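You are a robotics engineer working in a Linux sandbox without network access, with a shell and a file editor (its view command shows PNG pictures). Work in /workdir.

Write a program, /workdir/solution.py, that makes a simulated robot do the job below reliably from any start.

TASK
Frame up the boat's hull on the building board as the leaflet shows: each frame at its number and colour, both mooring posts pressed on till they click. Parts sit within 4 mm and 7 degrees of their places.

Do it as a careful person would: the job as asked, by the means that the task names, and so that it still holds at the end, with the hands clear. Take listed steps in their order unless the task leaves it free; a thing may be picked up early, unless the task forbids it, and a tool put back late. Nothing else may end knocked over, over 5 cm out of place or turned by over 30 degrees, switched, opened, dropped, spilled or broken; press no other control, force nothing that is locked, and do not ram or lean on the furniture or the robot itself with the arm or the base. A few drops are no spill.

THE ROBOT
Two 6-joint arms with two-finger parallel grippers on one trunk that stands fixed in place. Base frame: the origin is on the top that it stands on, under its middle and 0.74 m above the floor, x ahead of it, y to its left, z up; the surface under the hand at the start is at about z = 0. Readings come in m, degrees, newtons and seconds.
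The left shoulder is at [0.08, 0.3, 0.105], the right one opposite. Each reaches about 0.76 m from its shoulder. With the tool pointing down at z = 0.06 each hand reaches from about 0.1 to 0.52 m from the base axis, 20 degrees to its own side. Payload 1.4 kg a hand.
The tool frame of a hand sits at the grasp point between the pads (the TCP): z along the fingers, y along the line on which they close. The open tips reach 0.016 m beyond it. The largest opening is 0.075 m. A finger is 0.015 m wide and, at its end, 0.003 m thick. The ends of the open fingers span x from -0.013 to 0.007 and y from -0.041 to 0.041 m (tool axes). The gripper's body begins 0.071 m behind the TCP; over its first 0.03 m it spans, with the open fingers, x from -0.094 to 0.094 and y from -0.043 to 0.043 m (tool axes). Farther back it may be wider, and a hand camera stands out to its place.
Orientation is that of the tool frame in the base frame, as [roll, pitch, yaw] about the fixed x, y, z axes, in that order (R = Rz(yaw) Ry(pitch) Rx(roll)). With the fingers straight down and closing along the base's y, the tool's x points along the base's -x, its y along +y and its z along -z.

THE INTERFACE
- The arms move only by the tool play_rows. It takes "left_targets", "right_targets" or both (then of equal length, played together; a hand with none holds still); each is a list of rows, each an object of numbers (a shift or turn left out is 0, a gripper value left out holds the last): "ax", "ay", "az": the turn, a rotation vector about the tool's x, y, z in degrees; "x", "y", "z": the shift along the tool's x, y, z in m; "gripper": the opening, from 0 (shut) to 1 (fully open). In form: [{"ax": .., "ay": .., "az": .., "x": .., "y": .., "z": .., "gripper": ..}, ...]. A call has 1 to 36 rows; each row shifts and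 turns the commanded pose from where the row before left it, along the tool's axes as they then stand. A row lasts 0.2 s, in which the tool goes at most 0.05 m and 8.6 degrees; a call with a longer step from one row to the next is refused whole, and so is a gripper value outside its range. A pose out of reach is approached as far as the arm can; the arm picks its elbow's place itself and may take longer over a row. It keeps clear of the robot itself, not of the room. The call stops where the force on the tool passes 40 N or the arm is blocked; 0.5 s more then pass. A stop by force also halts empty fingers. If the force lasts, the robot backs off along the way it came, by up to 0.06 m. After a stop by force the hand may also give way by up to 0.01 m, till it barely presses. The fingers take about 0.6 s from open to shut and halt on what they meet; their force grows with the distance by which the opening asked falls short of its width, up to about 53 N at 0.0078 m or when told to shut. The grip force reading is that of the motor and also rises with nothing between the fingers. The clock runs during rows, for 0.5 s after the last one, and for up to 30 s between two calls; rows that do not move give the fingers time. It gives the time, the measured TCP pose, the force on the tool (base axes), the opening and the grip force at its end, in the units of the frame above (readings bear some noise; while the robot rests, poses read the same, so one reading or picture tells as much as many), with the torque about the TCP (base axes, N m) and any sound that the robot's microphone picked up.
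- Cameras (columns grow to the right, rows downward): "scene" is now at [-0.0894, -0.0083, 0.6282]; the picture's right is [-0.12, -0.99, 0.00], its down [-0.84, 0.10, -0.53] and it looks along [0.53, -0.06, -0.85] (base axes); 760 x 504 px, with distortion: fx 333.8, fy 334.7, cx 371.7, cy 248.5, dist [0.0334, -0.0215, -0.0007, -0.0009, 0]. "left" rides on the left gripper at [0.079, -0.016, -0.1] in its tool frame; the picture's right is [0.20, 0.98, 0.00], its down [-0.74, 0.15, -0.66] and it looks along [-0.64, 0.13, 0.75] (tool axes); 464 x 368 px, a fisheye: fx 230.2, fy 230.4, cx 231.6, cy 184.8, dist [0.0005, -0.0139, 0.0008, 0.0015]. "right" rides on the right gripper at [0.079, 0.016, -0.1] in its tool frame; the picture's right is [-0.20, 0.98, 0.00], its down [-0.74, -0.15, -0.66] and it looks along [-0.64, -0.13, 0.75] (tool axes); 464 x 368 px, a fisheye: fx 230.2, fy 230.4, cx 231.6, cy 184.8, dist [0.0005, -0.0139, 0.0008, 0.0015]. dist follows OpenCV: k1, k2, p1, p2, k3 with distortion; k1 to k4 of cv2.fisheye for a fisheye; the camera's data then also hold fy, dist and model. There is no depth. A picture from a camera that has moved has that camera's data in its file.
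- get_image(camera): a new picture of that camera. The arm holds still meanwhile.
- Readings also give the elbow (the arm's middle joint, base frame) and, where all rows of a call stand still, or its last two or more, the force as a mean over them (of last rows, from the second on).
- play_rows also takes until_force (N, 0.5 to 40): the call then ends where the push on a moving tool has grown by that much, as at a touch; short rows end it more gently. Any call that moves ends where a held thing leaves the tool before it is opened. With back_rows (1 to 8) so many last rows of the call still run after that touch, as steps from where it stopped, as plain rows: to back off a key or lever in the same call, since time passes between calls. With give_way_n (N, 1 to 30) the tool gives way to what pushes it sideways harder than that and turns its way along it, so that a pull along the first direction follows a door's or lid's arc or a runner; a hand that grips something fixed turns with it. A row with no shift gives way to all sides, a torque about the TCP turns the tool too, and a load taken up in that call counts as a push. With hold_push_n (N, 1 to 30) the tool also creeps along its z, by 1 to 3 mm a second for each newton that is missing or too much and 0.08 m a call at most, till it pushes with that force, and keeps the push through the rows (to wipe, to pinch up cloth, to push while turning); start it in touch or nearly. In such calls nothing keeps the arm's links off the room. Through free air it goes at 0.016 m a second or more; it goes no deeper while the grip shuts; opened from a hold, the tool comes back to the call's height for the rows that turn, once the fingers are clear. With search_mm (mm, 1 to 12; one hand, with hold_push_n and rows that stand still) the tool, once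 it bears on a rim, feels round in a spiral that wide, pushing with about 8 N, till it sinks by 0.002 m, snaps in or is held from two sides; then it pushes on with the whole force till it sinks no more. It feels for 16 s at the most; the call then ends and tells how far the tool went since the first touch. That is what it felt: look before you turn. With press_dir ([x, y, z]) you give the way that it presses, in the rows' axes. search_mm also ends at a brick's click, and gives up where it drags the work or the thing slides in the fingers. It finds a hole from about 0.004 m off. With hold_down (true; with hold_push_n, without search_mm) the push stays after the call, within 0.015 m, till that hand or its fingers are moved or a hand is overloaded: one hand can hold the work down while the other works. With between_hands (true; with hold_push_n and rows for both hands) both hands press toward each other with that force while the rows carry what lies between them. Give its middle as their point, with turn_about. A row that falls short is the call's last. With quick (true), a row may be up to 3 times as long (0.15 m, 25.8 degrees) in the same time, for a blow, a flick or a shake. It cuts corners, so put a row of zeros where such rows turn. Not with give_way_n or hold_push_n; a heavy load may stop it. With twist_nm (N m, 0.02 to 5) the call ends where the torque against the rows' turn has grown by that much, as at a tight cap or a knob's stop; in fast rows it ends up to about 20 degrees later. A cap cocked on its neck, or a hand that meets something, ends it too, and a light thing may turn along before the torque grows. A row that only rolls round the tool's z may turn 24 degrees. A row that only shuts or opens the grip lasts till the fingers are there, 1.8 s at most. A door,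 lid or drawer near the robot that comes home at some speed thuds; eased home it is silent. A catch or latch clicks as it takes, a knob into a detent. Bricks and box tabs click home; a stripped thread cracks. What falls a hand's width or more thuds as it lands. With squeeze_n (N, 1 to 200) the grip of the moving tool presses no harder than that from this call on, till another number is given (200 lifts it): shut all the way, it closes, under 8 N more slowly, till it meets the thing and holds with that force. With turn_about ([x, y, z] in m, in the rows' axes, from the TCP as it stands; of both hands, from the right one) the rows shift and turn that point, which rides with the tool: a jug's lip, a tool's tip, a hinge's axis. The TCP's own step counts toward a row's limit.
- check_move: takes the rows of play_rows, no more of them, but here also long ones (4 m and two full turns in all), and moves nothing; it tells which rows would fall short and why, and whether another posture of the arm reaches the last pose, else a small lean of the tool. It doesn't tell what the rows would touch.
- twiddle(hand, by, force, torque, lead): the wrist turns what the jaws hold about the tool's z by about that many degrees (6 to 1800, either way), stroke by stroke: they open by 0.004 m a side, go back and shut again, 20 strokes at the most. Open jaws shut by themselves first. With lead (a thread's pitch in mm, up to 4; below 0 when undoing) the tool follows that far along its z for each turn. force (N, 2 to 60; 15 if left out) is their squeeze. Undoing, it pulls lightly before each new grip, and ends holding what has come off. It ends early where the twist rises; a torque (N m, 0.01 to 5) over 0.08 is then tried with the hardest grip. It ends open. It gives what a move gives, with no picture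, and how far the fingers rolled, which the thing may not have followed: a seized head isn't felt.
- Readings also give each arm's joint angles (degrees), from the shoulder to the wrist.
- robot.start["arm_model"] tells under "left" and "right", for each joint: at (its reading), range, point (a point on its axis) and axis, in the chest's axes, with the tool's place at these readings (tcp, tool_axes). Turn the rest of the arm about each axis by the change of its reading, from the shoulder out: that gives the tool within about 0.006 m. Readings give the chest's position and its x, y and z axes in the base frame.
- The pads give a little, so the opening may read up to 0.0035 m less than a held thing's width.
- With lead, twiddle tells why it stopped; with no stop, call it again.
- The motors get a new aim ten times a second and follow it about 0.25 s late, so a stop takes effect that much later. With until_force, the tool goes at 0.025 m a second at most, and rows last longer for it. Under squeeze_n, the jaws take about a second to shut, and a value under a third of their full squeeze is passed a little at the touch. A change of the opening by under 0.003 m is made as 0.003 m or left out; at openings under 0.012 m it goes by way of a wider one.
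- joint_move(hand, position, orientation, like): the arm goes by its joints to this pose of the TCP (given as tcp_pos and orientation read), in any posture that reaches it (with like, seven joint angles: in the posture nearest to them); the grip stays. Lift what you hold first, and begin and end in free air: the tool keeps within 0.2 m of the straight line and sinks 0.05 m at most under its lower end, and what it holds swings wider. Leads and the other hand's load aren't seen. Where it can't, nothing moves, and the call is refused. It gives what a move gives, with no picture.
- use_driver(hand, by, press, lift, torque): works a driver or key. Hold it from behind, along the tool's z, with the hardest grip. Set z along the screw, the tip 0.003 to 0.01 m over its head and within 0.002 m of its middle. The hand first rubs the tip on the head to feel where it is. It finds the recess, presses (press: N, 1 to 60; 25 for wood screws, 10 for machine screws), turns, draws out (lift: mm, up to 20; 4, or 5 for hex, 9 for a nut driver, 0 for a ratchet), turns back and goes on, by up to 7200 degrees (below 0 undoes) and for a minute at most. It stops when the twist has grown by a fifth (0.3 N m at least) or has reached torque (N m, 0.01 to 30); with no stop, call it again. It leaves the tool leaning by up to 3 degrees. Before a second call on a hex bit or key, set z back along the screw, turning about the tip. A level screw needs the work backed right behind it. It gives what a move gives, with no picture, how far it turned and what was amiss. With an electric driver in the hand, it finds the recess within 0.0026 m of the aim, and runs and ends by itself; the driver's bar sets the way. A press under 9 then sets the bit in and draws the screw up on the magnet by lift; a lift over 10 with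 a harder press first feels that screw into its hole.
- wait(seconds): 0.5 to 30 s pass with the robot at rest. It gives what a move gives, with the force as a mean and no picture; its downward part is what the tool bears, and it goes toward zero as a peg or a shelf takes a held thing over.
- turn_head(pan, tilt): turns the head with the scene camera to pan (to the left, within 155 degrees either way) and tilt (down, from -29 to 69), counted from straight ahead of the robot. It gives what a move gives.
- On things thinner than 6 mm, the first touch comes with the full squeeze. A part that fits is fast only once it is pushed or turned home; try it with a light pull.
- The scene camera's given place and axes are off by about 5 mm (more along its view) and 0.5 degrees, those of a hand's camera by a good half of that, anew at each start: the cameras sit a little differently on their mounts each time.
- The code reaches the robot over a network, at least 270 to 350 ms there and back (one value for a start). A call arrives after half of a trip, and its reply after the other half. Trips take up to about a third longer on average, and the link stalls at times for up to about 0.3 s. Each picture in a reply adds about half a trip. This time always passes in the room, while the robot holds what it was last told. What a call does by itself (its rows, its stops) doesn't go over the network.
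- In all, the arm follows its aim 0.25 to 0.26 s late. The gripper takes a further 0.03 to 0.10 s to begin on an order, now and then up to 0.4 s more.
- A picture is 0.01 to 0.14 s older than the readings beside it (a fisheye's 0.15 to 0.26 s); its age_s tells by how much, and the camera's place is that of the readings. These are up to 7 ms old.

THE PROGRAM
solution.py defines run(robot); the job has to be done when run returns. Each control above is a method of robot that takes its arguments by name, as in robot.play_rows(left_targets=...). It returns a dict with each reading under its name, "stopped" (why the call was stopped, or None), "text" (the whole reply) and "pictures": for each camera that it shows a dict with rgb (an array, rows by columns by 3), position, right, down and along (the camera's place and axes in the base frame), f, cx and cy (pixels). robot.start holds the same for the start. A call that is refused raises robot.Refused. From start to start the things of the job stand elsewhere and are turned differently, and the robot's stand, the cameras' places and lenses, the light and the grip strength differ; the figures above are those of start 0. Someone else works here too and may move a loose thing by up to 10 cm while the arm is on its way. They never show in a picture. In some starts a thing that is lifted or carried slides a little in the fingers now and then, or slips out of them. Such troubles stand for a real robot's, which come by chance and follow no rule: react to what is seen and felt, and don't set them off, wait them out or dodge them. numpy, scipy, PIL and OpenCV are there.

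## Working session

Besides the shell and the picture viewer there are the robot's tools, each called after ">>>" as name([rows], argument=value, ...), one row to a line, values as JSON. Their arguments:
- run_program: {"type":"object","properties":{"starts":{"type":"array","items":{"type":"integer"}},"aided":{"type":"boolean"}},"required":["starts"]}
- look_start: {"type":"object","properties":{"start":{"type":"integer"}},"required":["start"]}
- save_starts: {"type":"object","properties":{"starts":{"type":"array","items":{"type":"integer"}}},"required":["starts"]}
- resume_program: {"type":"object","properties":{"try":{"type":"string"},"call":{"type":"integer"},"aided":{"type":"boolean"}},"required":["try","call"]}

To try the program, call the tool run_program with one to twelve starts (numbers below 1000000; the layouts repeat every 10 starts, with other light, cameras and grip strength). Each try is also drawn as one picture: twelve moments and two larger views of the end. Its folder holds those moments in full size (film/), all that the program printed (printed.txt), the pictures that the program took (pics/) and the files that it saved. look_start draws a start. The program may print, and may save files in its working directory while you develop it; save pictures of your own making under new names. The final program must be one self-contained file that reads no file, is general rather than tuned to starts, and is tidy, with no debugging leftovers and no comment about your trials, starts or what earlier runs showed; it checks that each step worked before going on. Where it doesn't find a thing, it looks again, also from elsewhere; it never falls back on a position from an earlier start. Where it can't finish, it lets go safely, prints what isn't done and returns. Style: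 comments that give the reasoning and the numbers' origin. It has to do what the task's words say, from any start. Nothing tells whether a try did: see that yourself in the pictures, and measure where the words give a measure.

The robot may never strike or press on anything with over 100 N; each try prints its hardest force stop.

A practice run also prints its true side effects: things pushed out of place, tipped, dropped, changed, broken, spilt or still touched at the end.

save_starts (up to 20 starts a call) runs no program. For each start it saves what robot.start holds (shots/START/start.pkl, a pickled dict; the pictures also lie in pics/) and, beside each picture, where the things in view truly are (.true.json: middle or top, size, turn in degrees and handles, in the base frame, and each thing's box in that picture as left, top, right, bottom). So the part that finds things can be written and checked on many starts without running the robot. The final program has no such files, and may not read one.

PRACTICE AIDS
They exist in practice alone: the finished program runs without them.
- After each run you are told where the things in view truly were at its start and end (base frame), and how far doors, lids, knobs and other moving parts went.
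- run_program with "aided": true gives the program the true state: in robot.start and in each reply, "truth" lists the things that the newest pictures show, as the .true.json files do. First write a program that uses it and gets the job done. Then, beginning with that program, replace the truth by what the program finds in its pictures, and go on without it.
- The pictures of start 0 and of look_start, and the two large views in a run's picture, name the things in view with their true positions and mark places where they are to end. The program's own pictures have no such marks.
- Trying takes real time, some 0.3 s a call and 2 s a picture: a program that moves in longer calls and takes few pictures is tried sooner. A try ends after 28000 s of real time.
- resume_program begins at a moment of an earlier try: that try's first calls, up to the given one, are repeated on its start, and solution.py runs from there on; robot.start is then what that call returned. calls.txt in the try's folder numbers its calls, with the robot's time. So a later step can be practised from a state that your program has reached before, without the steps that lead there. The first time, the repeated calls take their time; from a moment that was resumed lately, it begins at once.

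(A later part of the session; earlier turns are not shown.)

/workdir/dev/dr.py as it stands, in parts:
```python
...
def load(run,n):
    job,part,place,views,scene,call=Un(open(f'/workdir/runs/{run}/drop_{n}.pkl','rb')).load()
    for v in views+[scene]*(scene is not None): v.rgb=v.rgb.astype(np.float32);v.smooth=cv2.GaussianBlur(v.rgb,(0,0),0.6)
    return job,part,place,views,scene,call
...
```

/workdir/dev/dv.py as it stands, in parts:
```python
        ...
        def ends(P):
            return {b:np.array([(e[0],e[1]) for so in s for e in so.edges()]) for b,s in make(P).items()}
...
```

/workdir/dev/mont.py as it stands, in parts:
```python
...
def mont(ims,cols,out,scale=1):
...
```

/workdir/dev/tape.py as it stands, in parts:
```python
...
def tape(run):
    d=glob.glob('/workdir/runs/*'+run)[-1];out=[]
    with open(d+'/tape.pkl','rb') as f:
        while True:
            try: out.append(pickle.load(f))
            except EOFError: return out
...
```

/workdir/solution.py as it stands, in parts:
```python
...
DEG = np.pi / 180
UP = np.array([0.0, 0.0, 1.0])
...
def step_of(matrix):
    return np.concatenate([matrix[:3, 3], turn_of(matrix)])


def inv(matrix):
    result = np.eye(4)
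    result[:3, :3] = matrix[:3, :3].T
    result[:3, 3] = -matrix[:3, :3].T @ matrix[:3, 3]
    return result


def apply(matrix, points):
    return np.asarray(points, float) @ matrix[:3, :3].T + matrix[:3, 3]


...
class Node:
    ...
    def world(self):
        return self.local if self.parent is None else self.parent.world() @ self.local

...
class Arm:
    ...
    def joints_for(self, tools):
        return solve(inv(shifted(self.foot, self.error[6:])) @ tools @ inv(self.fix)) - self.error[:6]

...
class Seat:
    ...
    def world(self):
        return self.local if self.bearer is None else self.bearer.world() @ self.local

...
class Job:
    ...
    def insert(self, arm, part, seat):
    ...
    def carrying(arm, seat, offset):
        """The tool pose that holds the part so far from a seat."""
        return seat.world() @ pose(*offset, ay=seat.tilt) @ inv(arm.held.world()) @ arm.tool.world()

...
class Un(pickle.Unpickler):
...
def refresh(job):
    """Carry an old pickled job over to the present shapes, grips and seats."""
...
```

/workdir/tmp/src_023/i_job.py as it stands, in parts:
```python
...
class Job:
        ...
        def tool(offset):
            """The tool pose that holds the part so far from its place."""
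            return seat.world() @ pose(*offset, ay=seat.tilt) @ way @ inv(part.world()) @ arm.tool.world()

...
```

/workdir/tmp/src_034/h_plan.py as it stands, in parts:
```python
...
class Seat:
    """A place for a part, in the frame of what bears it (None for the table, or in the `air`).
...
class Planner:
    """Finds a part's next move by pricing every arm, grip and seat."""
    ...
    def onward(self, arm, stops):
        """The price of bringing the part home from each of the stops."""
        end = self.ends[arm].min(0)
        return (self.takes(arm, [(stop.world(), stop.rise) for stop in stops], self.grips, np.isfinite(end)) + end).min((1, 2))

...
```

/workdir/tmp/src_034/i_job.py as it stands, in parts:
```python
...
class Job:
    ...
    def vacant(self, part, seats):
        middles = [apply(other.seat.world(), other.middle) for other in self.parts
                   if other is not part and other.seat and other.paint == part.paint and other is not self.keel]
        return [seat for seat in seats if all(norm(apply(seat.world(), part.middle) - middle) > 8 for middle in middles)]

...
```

View /workdir/tmp/a.png

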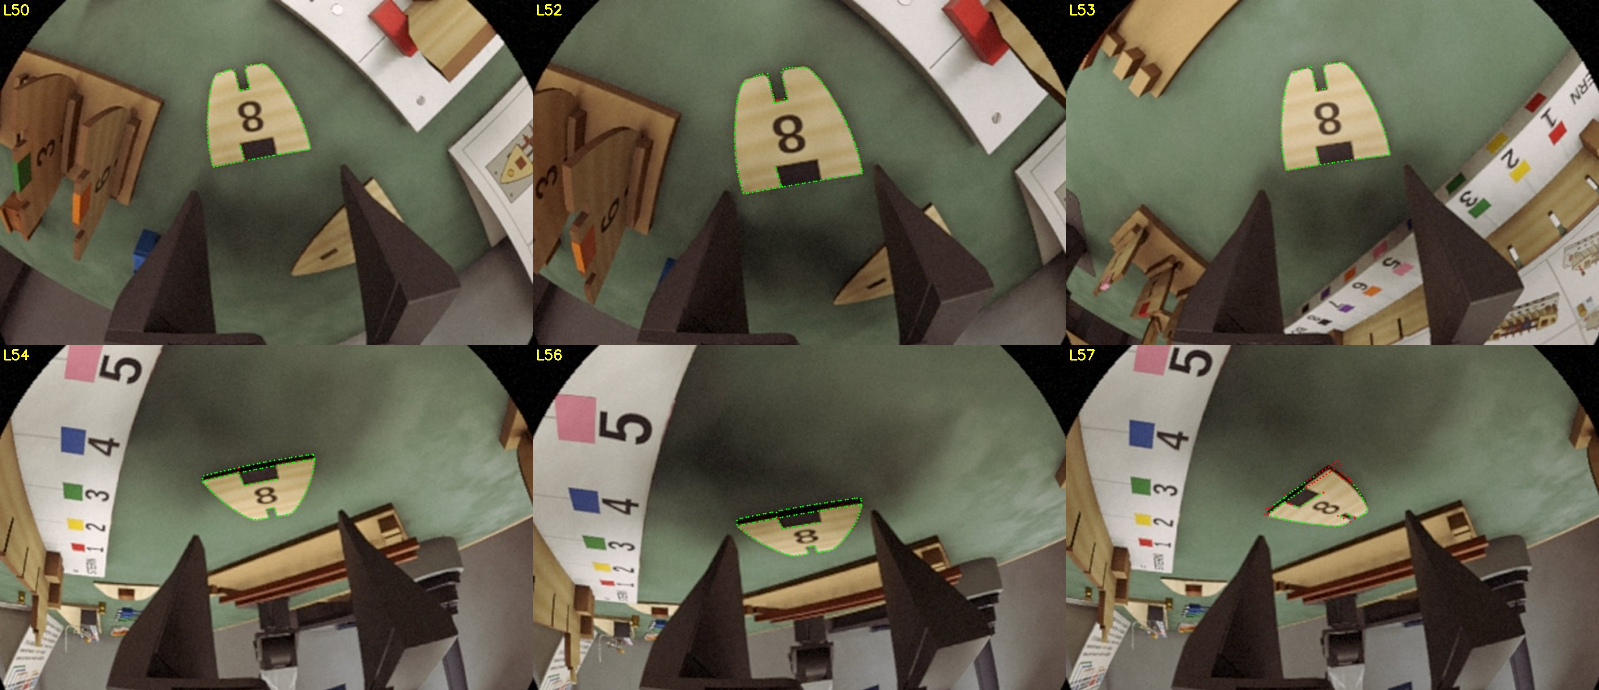

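```bash
cd /workdir && awk '$1>=683&&$1<=721' runs/035_start64/log.txt | grep -v " lag \| hunt \|TRUTH" | cut -d' ' -f2- | sed 's/-0\.0\b/0/g; s/\b0\.0\b/0/g; s/  */ /g' | cut -c1-150; cat > dev/jb.py <<'E'
# helpers: job at a checkpoint (by time), carried over to the present code
import sys,glob,os,pickle,time;sys.path.insert(0,'/workdir')
import solution as S;from solution import *
S.log=lambda *a:None
def job_at(run,t):
    d=glob.glob('/workdir/runs/*'+run)[-1]
    f=min((f for f in glob.glob(d+'/ck_*.pkl') if float(os.path.basename(f).split('_')[1])>=t-1),key=lambda f:float(os.path.basename(f).split('_')[1]))
    job=Un(open(f,'rb')).load()[0];job.robot=None
    return refresh(job)
def show(job,m):
    if not m: return None
    return f"{m.arm.side} {'air' if m.seat.air else 'home' if m.seat.gates and m.seat.bearer is not None and any(m.seat in p.homes for p in [job.last]) else 'slot' if m.seat.gates else 'stop'} p{np.arccos(-m.hold[2,2].clip(-1,1))/DEG:.0f} w{m.width:.0f} tip{apply(m.hold,[0,0,16]).round()} ${m.price:.0f} q{m.arm.joints_for(m.seat.world()@m.hold).round()}"
E
cd dev; cat > ../tmp/s2.py <<'E'
import sys;sys.path.insert(0,'/workdir/dev')
from jb import *
job=job_at('035_start64',721);a=job.arms[1];m=job.errand
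print(show(job,m),a.error,step_of(inv(a.held.world())@a.tool.world()),step_of(m.hold),step_of(a.palm.local))
print(a.joints_for(job.carrying(a,m.seat,0*UP)))
E
python3 ../tmp/s2.py
```

```text
#341 L151 HUNT frame 7 3 0.96 [272.8 -172.5 23.4] 89.93
#341 L151 PLAN frame 7 right air 90 [0.2 12.4 30.0] 24.88
#343 L152 sight frame 7 0.39 (0.92,193) (0.95,375) [-0.7 7.2 0 0 0 0.2] [0.56 -0.38 0.29 -0.11 -0.52 0.05]
#345 L153 sight frame 7 0.37 (0.91,229) (0.94,425) [-0.29 0.24 -0.00 0.00 -0.00 -0.09] [0.45 -0.45 0.24 -0.09 -0.15 0.50]
#345 L153 over [1.4 -0.5 -2.4]
#347 L154 sight frame 7 0.38 (0.89,234) (0.94,432) [-0.26 -0.18 0.00 0.00 -0.00 -0.08] [0.22 -0.24 0.16 -0.13 -0.23 0.24]
#347 L154 over [1.6 -0.2 1.0]
#349 L155 sight frame 7 0.38 (0.91,231) (0.95,430) [-0.27 0.01 -0.00 -0.00 -0.00 0.05] [0.27 -0.18 0.21 0.03 -0.12 0.33]
#349 L155 over [0.3 -1.7 -1.1]
#351 L155 closed 62.40 off [0.9 2.3 -1.5 -0.2 0.2 0.3]
#354 L155 CHECKPOINT call 354 cpu 84.32
#355 L155 TEXT ['right hand out of reach, approached as far as the arm can: row 14 (row 14: joint 4 at its end (1 is at the shoulder); short by 0.013 
#355 L155 MISHAP the right arm was stopped on its way (None)
#356 L155 CHECKPOINT call 356 cpu 84.78
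right air p90 w60 tip[-6. 13. 30.] $25 q[ 27.   1. 143. -53.  53. -86.] [ 0.2  0.5 -2.   0.8  0.3 -3.8 -1.8  4.4  0.7] [ 11.5   9.5  30.   64.4 -76.4 -76.4] [ 10.1  10.6  30.   64.3 -76.6 -76.6] [0. 0. 0. 0. 0. 0.]
[ 26.3   0.5 143.3 -53.1  53.4 -86.2]
```

```bash
cd /workdir/dev; cat > ../tmp/s2.py <<'E'
import sys;sys.path.insert(0,'/workdir/dev')
from jb import *
job=job_at('035_start64',716);a=job.arms[1];p=job.last;m=job.errand
print(p.name,p.seat.air,step_of(p.world()),step_of(m.seat.world()),a.opening)
pl=Planner(job.room,job.arms,p,job.vacant(p,p.homes),p.grips);L=job.arms[0]
print('onward',pl.onward(L,[m.seat]),pl.onward(L,[Seat(None,p.world(),10)]))
held,a.held=a.held,None
print('no hand',pl.onward(L,[m.seat]),pl.onward(L,[Seat(None,p.world(),10)]), 'ends',np.isfinite(pl.ends[L]).sum())
pl=Planner(job.room,job.arms,p,job.vacant(p,p.homes),p.grips)
print('no hand',pl.onward(L,[m.seat]),pl.onward(L,[Seat(None,p.world(),10)]), 'ends',np.isfinite(pl.ends[L]).sum(),np.isfinite(pl.ends[a]).sum())
E
python3 ../tmp/s2.py; ls ../runs/035_start64/ck_7[012]* ../runs/035_start64/ck_6[89]*
```

```text
frame 7 True [258.8  -4.5 137.5  -1.4  -0.6 -90.7] [260.    0.  139.9  -0.   -0.  -90. ] 62.4
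onward [inf] [inf]
no hand [inf] [inf] ends 0
no hand [5.6] [5.6] ends 12 43
../runs/035_start64/ck_717.0_-532_5371_1921_2647_-237_1596.pkl
../runs/035_start64/ck_722.1_-532_5371_1921_3119_-68_1371.pkl
../runs/035_start64/ck_725.6_-532_5371_1921_3097_-72_1387.pkl
../runs/035_start64/ck_729.0_-532_5371_1921_3083_-75_1398.pklls: cannot access '../runs/035_start64/ck_6[89]*': No such file or directory
```

```bash
cd /workdir/dev; cat > hv.py <<'E'
# hv.py RUN t0 t1 [scale]: the hand/scene pictures taken between two times
import sys,glob,pickle,cv2,numpy as np
from mont import mont
d=glob.glob('/workdir/runs/*'+sys.argv[1])[-1];a,b=map(float,sys.argv[2:4]);ims=[];t=0
with open(d+'/tape.pkl','rb') as f:
    while t<=b:
        try:n,kw,r=pickle.load(f)
        except EOFError:break
        t=r.get('time') or t
        if n=='get_image' and a<=t<=b:
            im=np.asarray(r['pictures'][kw['camera']]['rgb'])[...,::-1];im=(255*(im/255)**0.8).astype(np.uint8)
            ims.append(cv2.resize(im,(464,368)) if im.shape[1]>464 else im)
mont(ims[:8],4,'/workdir/tmp/a.png',float(sys.argv[4]) if len(sys.argv)>4 else 0.8)
E
python3 hv.py 035_start61 420 490; awk '$1>=420&&$1<=600' ../runs/035_start61/log.txt | grep -E " hunt |HUNT" | head -8| cut -d' ' -f3- | sed 's/  */ /g' | cut -c1-150; sed -n 1,149p ../src/f_find.py | grep -n -A22 "def patches"
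```

```text
L104 hunt frame 8 195.20055 0.25 195 [621.5 -81.2 29.0] 1.17
L105 hunt frame 8 248.30405 0.30 218 [614.3 -81.5 29.8] 0.47
L106 hunt frame 8 147.22075 0.34 143 [674.8 -151.8 2.1] 89.99
L107 hunt frame 8 111.2555 0.28 158 [672.5 -166.1 2.1] 89.89
L108 hunt frame 8 221.89722 0.28 251 [596.0 -99.5 52.6] 34.87
L109 hunt frame 8 217.59686 0.28 231 [581.8 -106.6 70.1] 32.59
L109 HUNT frame 8 4 0.30 [614.3 -81.5 29.8] 0.47
L111 hunt frame 8 103.7061 0.16 241 [625.8 636.7 29.8] 0.09
61:    def patches(self, paint, size, height, count):
62-        """Places within the arms' reach where the paint stands out from its surroundings."""
63-        x, y = np.meshgrid(np.arange(-40.0, 760, 3), np.arange(-800.0, 800, 3))
64-        places = np.stack([x, y, np.full(x.shape, height)], -1)
65-        pixels = self.view.project(places)
66-        seen = self.view.sample(pixels, self.maps[paint] * ~self.taken) * self.view.inside(pixels, 1)
67-        rating = cv2.GaussianBlur(seen, (0, 0), size / 12) - 0.8 * cv2.GaussianBlur(seen, (0, 0), size / 4)
68-        rating[(np.hypot(x - 80, np.abs(y) - 300) > 660) | (x < 40)] = -1
69-        for _ in range(count):
70-            best = np.unravel_index(rating.argmax(), rating.shape)
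71-            yield places[best] * [1, 1, 0]
72-            rating[np.hypot(x - x[best], y - y[best]) < size * 0.7] = -1
73-
74-    def locate(self, root, bodies, paint, period=360, count=5):
75-        """Put `root`, which carries the bodies, where they show best; returns the score (0 to 1)."""
76-        root.local = np.eye(4)
77-        corners = np.vstack([apply(body.world(), body.shape.corners) for body in bodies])
78-        middle, extent = (corners.min(0) + corners.max(0)) / 2, np.ptp(corners, axis=0)
79-        size, pitch = np.sqrt(extent[:2].prod()), np.clip(2400 / extent[:2].max(), 8, 20)
80-        centring, results = pose(-middle[0], -middle[1]), []
81-
82-        def best_of(poses, reach):
83-            tried = []
```

View /workdir/tmp/a.png

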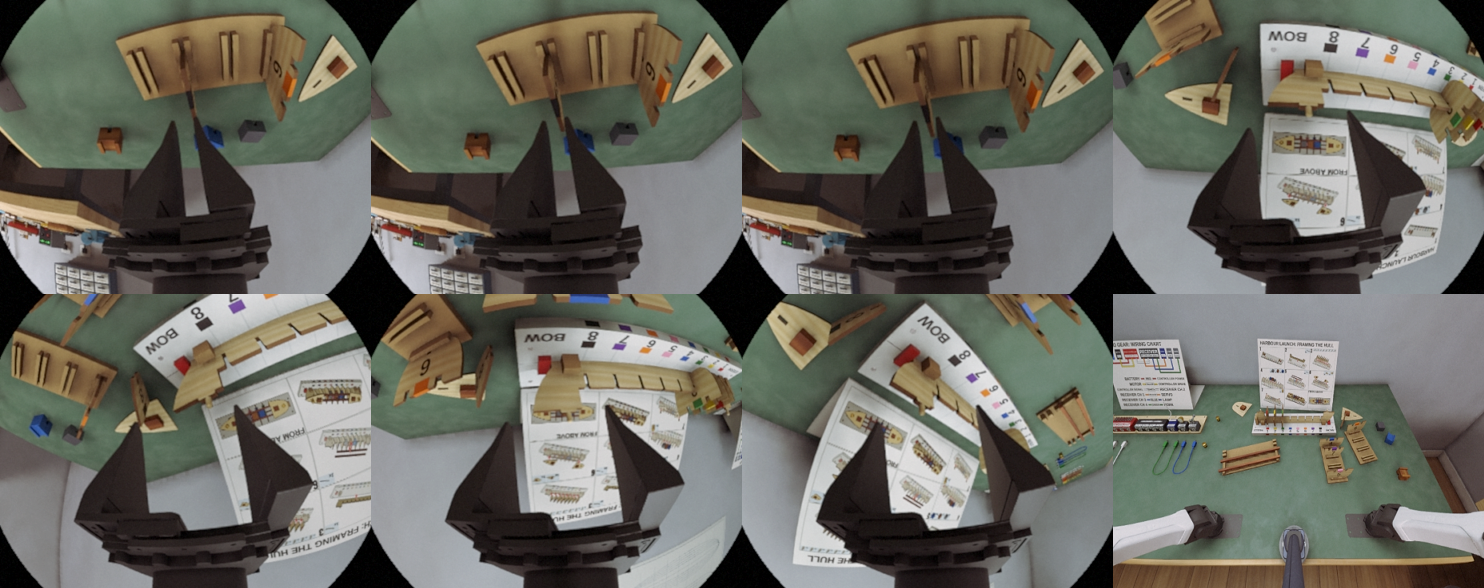

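```bash
cd /workdir && sed -n 1,60p src/f_find.py; sed -n 112,150p src/f_find.py; grep -n -A14 "def distance" src/b_shape.py; grep -h -A0 "closed" runs/031_*/log.txt | awk '$5>6&&$5<12{print $5}' | sort -n | tr '\n' ' '; grep -h "closed" runs/035_start6[168]/log.txt | awk '$5>6&&$5<12{print $1":"$5}' | tr '\n' ' '
```

```text
# ---------------------------------------------------------------- finding things
# With no idea where a thing is, its coloured silhouette is tried, at every turn,
# on each patch of its colour.  The edge fit then gives the exact place.

def hue_of(logs):
    return logs[..., [0, 2]] - logs[..., 1:2]


class Search:
    """A picture's colours, balanced on the green table, and the things already known in it."""

    def __init__(self, view):
        self.view, self.eye = view, view.node.world()[:3, 3]
        self.pixels = np.stack(np.meshgrid(*map(np.arange, view.size)), -1)
        self.rays = view.rays(self.pixels)
        logs = np.log(view.smooth + 10)
        table, some = PAINT_LOG[TABLE], logs[self.rays[..., 2] < -0.5][::5]
        for width in (0.12, 0.08, 0.05, 0.05):  # the commonest hue near green is the table's
            weight = np.exp(-0.5 * (((hue_of(some) - hue_of(table)) / width) ** 2).sum(-1))
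            table = weight @ some / weight.sum()
        self.logs = logs - (table - PAINT_LOG[TABLE]).astype(np.float32)
        self.maps = np.stack([self.likeness(self.logs, paint) for paint in range(len(PAINTS))])
        self.maps[:, ~view.inside(self.pixels, 1)] = 0
        self.known, self.taken = [], np.zeros(view.size[::-1], bool)

    @staticmethod
    def likeness(logs, paint):
        """0 to 1.  Shade darkens a face by up to two thirds and takes some of its colour."""
        wanted = hue_of(PAINT_LOG[paint])
        hue = np.linalg.norm(hue_of(logs) - wanted, axis=-1) / (0.1 + 0.17 * norm(wanted))
        light = logs.mean(-1) - PAINT_LOG[paint].mean()
        light /= np.where(light > 0, 0.5, 0.45 if paint == PAINT_INDEX["white"] else 0.8)
        return (1 / (1 + 0.25 * (hue ** 2 + light ** 2) ** 2)).astype(np.float32)

    def claim(self, bodies):
        self.known += bodies
        self.taken |= (cast(self.eye, self.rays.reshape(-1, 3), bodies)[2] > 0).reshape(self.taken.shape)

    def slide(self, root, bodies, reach):
        """The best score of the silhouette as it slides over the table, and the pose for it."""
        corners = self.view.project(np.vstack([apply(body.world(), body.shape.corners) for body in bodies]))
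        low, high = corners.min(0), corners.max(0)
        pitch = max(1.0, np.sqrt((high - low).prod() / 1200))
        grid = np.stack(np.meshgrid(*[np.arange(a - 3 * pitch, b + 3 * pitch, pitch) for a, b in zip(low, high)]), -1)
        rays = self.view.rays(grid.reshape(-1, 2))
        depth, paint, _ = cast(self.eye, rays, bodies)
        own = (paint != TABLE).reshape(grid.shape[:2]).astype(np.uint8)
        rim = (cv2.dilate(own, np.ones((5, 5))) > cv2.dilate(own, np.ones((2, 2)))).ravel()
        counts = np.bincount(paint)[paint]
        weight = np.where(paint != TABLE, counts ** -0.3, 0)  # small patches of another colour tell much
        weight = 0.65 * weight / max(weight.sum(), 1e-9) + 0.35 * rim / max(rim.sum(), 1)
        used = np.nonzero(weight)[0]
        steps = np.linspace(-reach, reach, 11)
        shifts = np.stack([*np.meshgrid(steps, steps), np.zeros((11, 11))], -1).reshape(-1, 3)
        middle = apply(bodies[0].world(), bodies[0].shape.corners.mean(0))
        moved = grid.reshape(-1, 2)[used] + (self.view.project(middle + shifts) - self.view.project(middle))[:, None]
        x, y = np.moveaxis(np.rint(moved).astype(int).clip(0, self.view.size - 1), -1, 0)
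        scores = np.where(self.taken[y, x], 0.45, self.maps[paint[used], y, x]) @ weight[used]
        return scores.max(), shifted(root.local, shifts[scores.argmax()])

        white = cv2.blur(self.maps[PAINT_INDEX["white"]] * unknown, (25, 25)) > 0.45
        tall = cv2.morphologyEx(low, cv2.MORPH_OPEN, np.ones((15, 15))) * cv2.dilate(white * low, np.ones((21, 21)))
        robot = (CELLS[..., 0] < 110) | (np.hypot(CELLS[..., 0] - 60, np.abs(CELLS[..., 1]) - 320) < 110)
        low, tall = (self.view.sample(pixels, mask.astype(np.float32)) > 0.5 for mask in (low, tall))
        return low & ~robot, tall & (CELLS[..., 0] > 300)  # nearer white is the robot's own


def on_table(shift, yaw):
    """The doubt of a thing that stands flat on something level."""
    return [shift, shift, 0.05, 0.03, 0.03, yaw]


CELL = 4.0
CELLS = np.stack([*np.meshgrid(np.arange(-100, 900, CELL), np.arange(-900, 900, CELL), indexing="ij"),
                  np.zeros((250, 450))], -1)


def skin(shape):
    """Points on a shape as seen along each axis, with that axis times their share of the area, and their paints."""
    extent, rows = shape.high - shape.low, []
    counts = np.ceil(extent / np.sqrt(extent.prod() / extent.min() / 120)).astype(int)
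    for axis, sign in itertools.product(range(3), (1, -1)):
        cells = np.where(np.arange(3) == axis, 1, counts)
        grid = (np.stack(np.indices(cells), -1).reshape(-1, 3) + 0.5) / cells * extent + shape.low
        eye = shape.corners.mean(0) + sign * 1e4 * np.eye(3)[axis]
        depth, paints, owners = cast(eye, unit(grid - eye), [Node(np.eye(4), shape=shape)])
        area = sign * np.eye(3)[axis] * extent.prod() / extent[axis] / cells.prod()
        rows += [(eye + ray * far, area, paint) for ray, far, paint, met in zip(unit(grid - eye), depth, paints, owners) if met]
    return map(np.array, zip(*rows))


class Hunt:
    """Finds a fallen part, however it lies, in a few close views of a place.

    A pose gains for each pixel whose colour it explains better than the known things do."""

    def __init__(self, views, part, bodies, place):
        self.views, self.part, self.bodies, self.place = views, part, bodies, place
        self.rng, self.last, self.layers = np.random.default_rng(0), part.world(), []
60:    def distance(self, points):
61-        flat, level = points[:, self.plane], points[:, self.axis]
62-        beyond = np.maximum(self.low[self.axis] - level, level - self.high[self.axis])
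63-        offset = flat[:, None] - self.outline
64-        share = ((offset * self.sides).sum(-1) / (self.sides ** 2).sum(-1)).clip(0, 1)
65-        aside = np.linalg.norm(offset - share[..., None] * self.sides, axis=-1).min(1)
66-        level_with = (offset[..., 1] >= 0) != (offset[..., 1] >= self.sides[:, 1])
67-        ahead = (offset[..., 1] * self.sides[:, 0] - offset[..., 0] * self.sides[:, 1]) * self.sides[:, 1] > 0
68-        aside[(level_with & ahead).sum(1) % 2 == 1] *= -1
69-        return np.hypot(aside.clip(0), beyond.clip(0)) + np.maximum(aside, beyond).clip(None, 0)
70-
71-    def edges(self):
72-        """Each edge's ends, the normals of its two faces, and whether it is a real corner."""
73-        area = (self.outline[:, 0] * self.sides[:, 1] - self.outline[:, 1] * self.sides[:, 0]).sum()
74-        walls = self.lift(unit(self.sides[:, ::-1] * [1, -1]) * np.sign(area), 0)
--
102:    def distance(self, points, limits):
103-        """Distance of each point from the shape, where that is under its limit."""
104-        result = limits.copy()
105-        near = np.nonzero(box_distance(points, self.low, self.high) <= limits.clip(0))[0]
106-        for solid in self.solids if len(near) else []:
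107-            some = near[box_distance(points[near], solid.low, solid.high) <= result[near].clip(0)]
108-            result[some] = np.minimum(result[some], solid.distance(points[some]))
109-        return result
110-
111-
112-def box(xs, ys, zs, paint):
113-    (x0, x1), (y0, y1) = sorted(xs), sorted(ys)
114-    return Solid([(x0, y0), (x1, y0), (x1, y1), (x0, y1)], 2, min(zs), max(zs), paint)
115-
116-
6.70 6.70 6.80 6.90 6.90 7.00 7.00 7.00 7.00 7.00 7.00 7.00 7.00 7.00 7.00 7.00 3120:7.00 3176:6.70 3262:7.00 1365:8.80 1438:8.70 1480:8.70 2168:8.70 2265:7.00 2347:8.70 1041:7.00 1160:8.90 1992:8.60 2610:7.00 2664:7.00 
```

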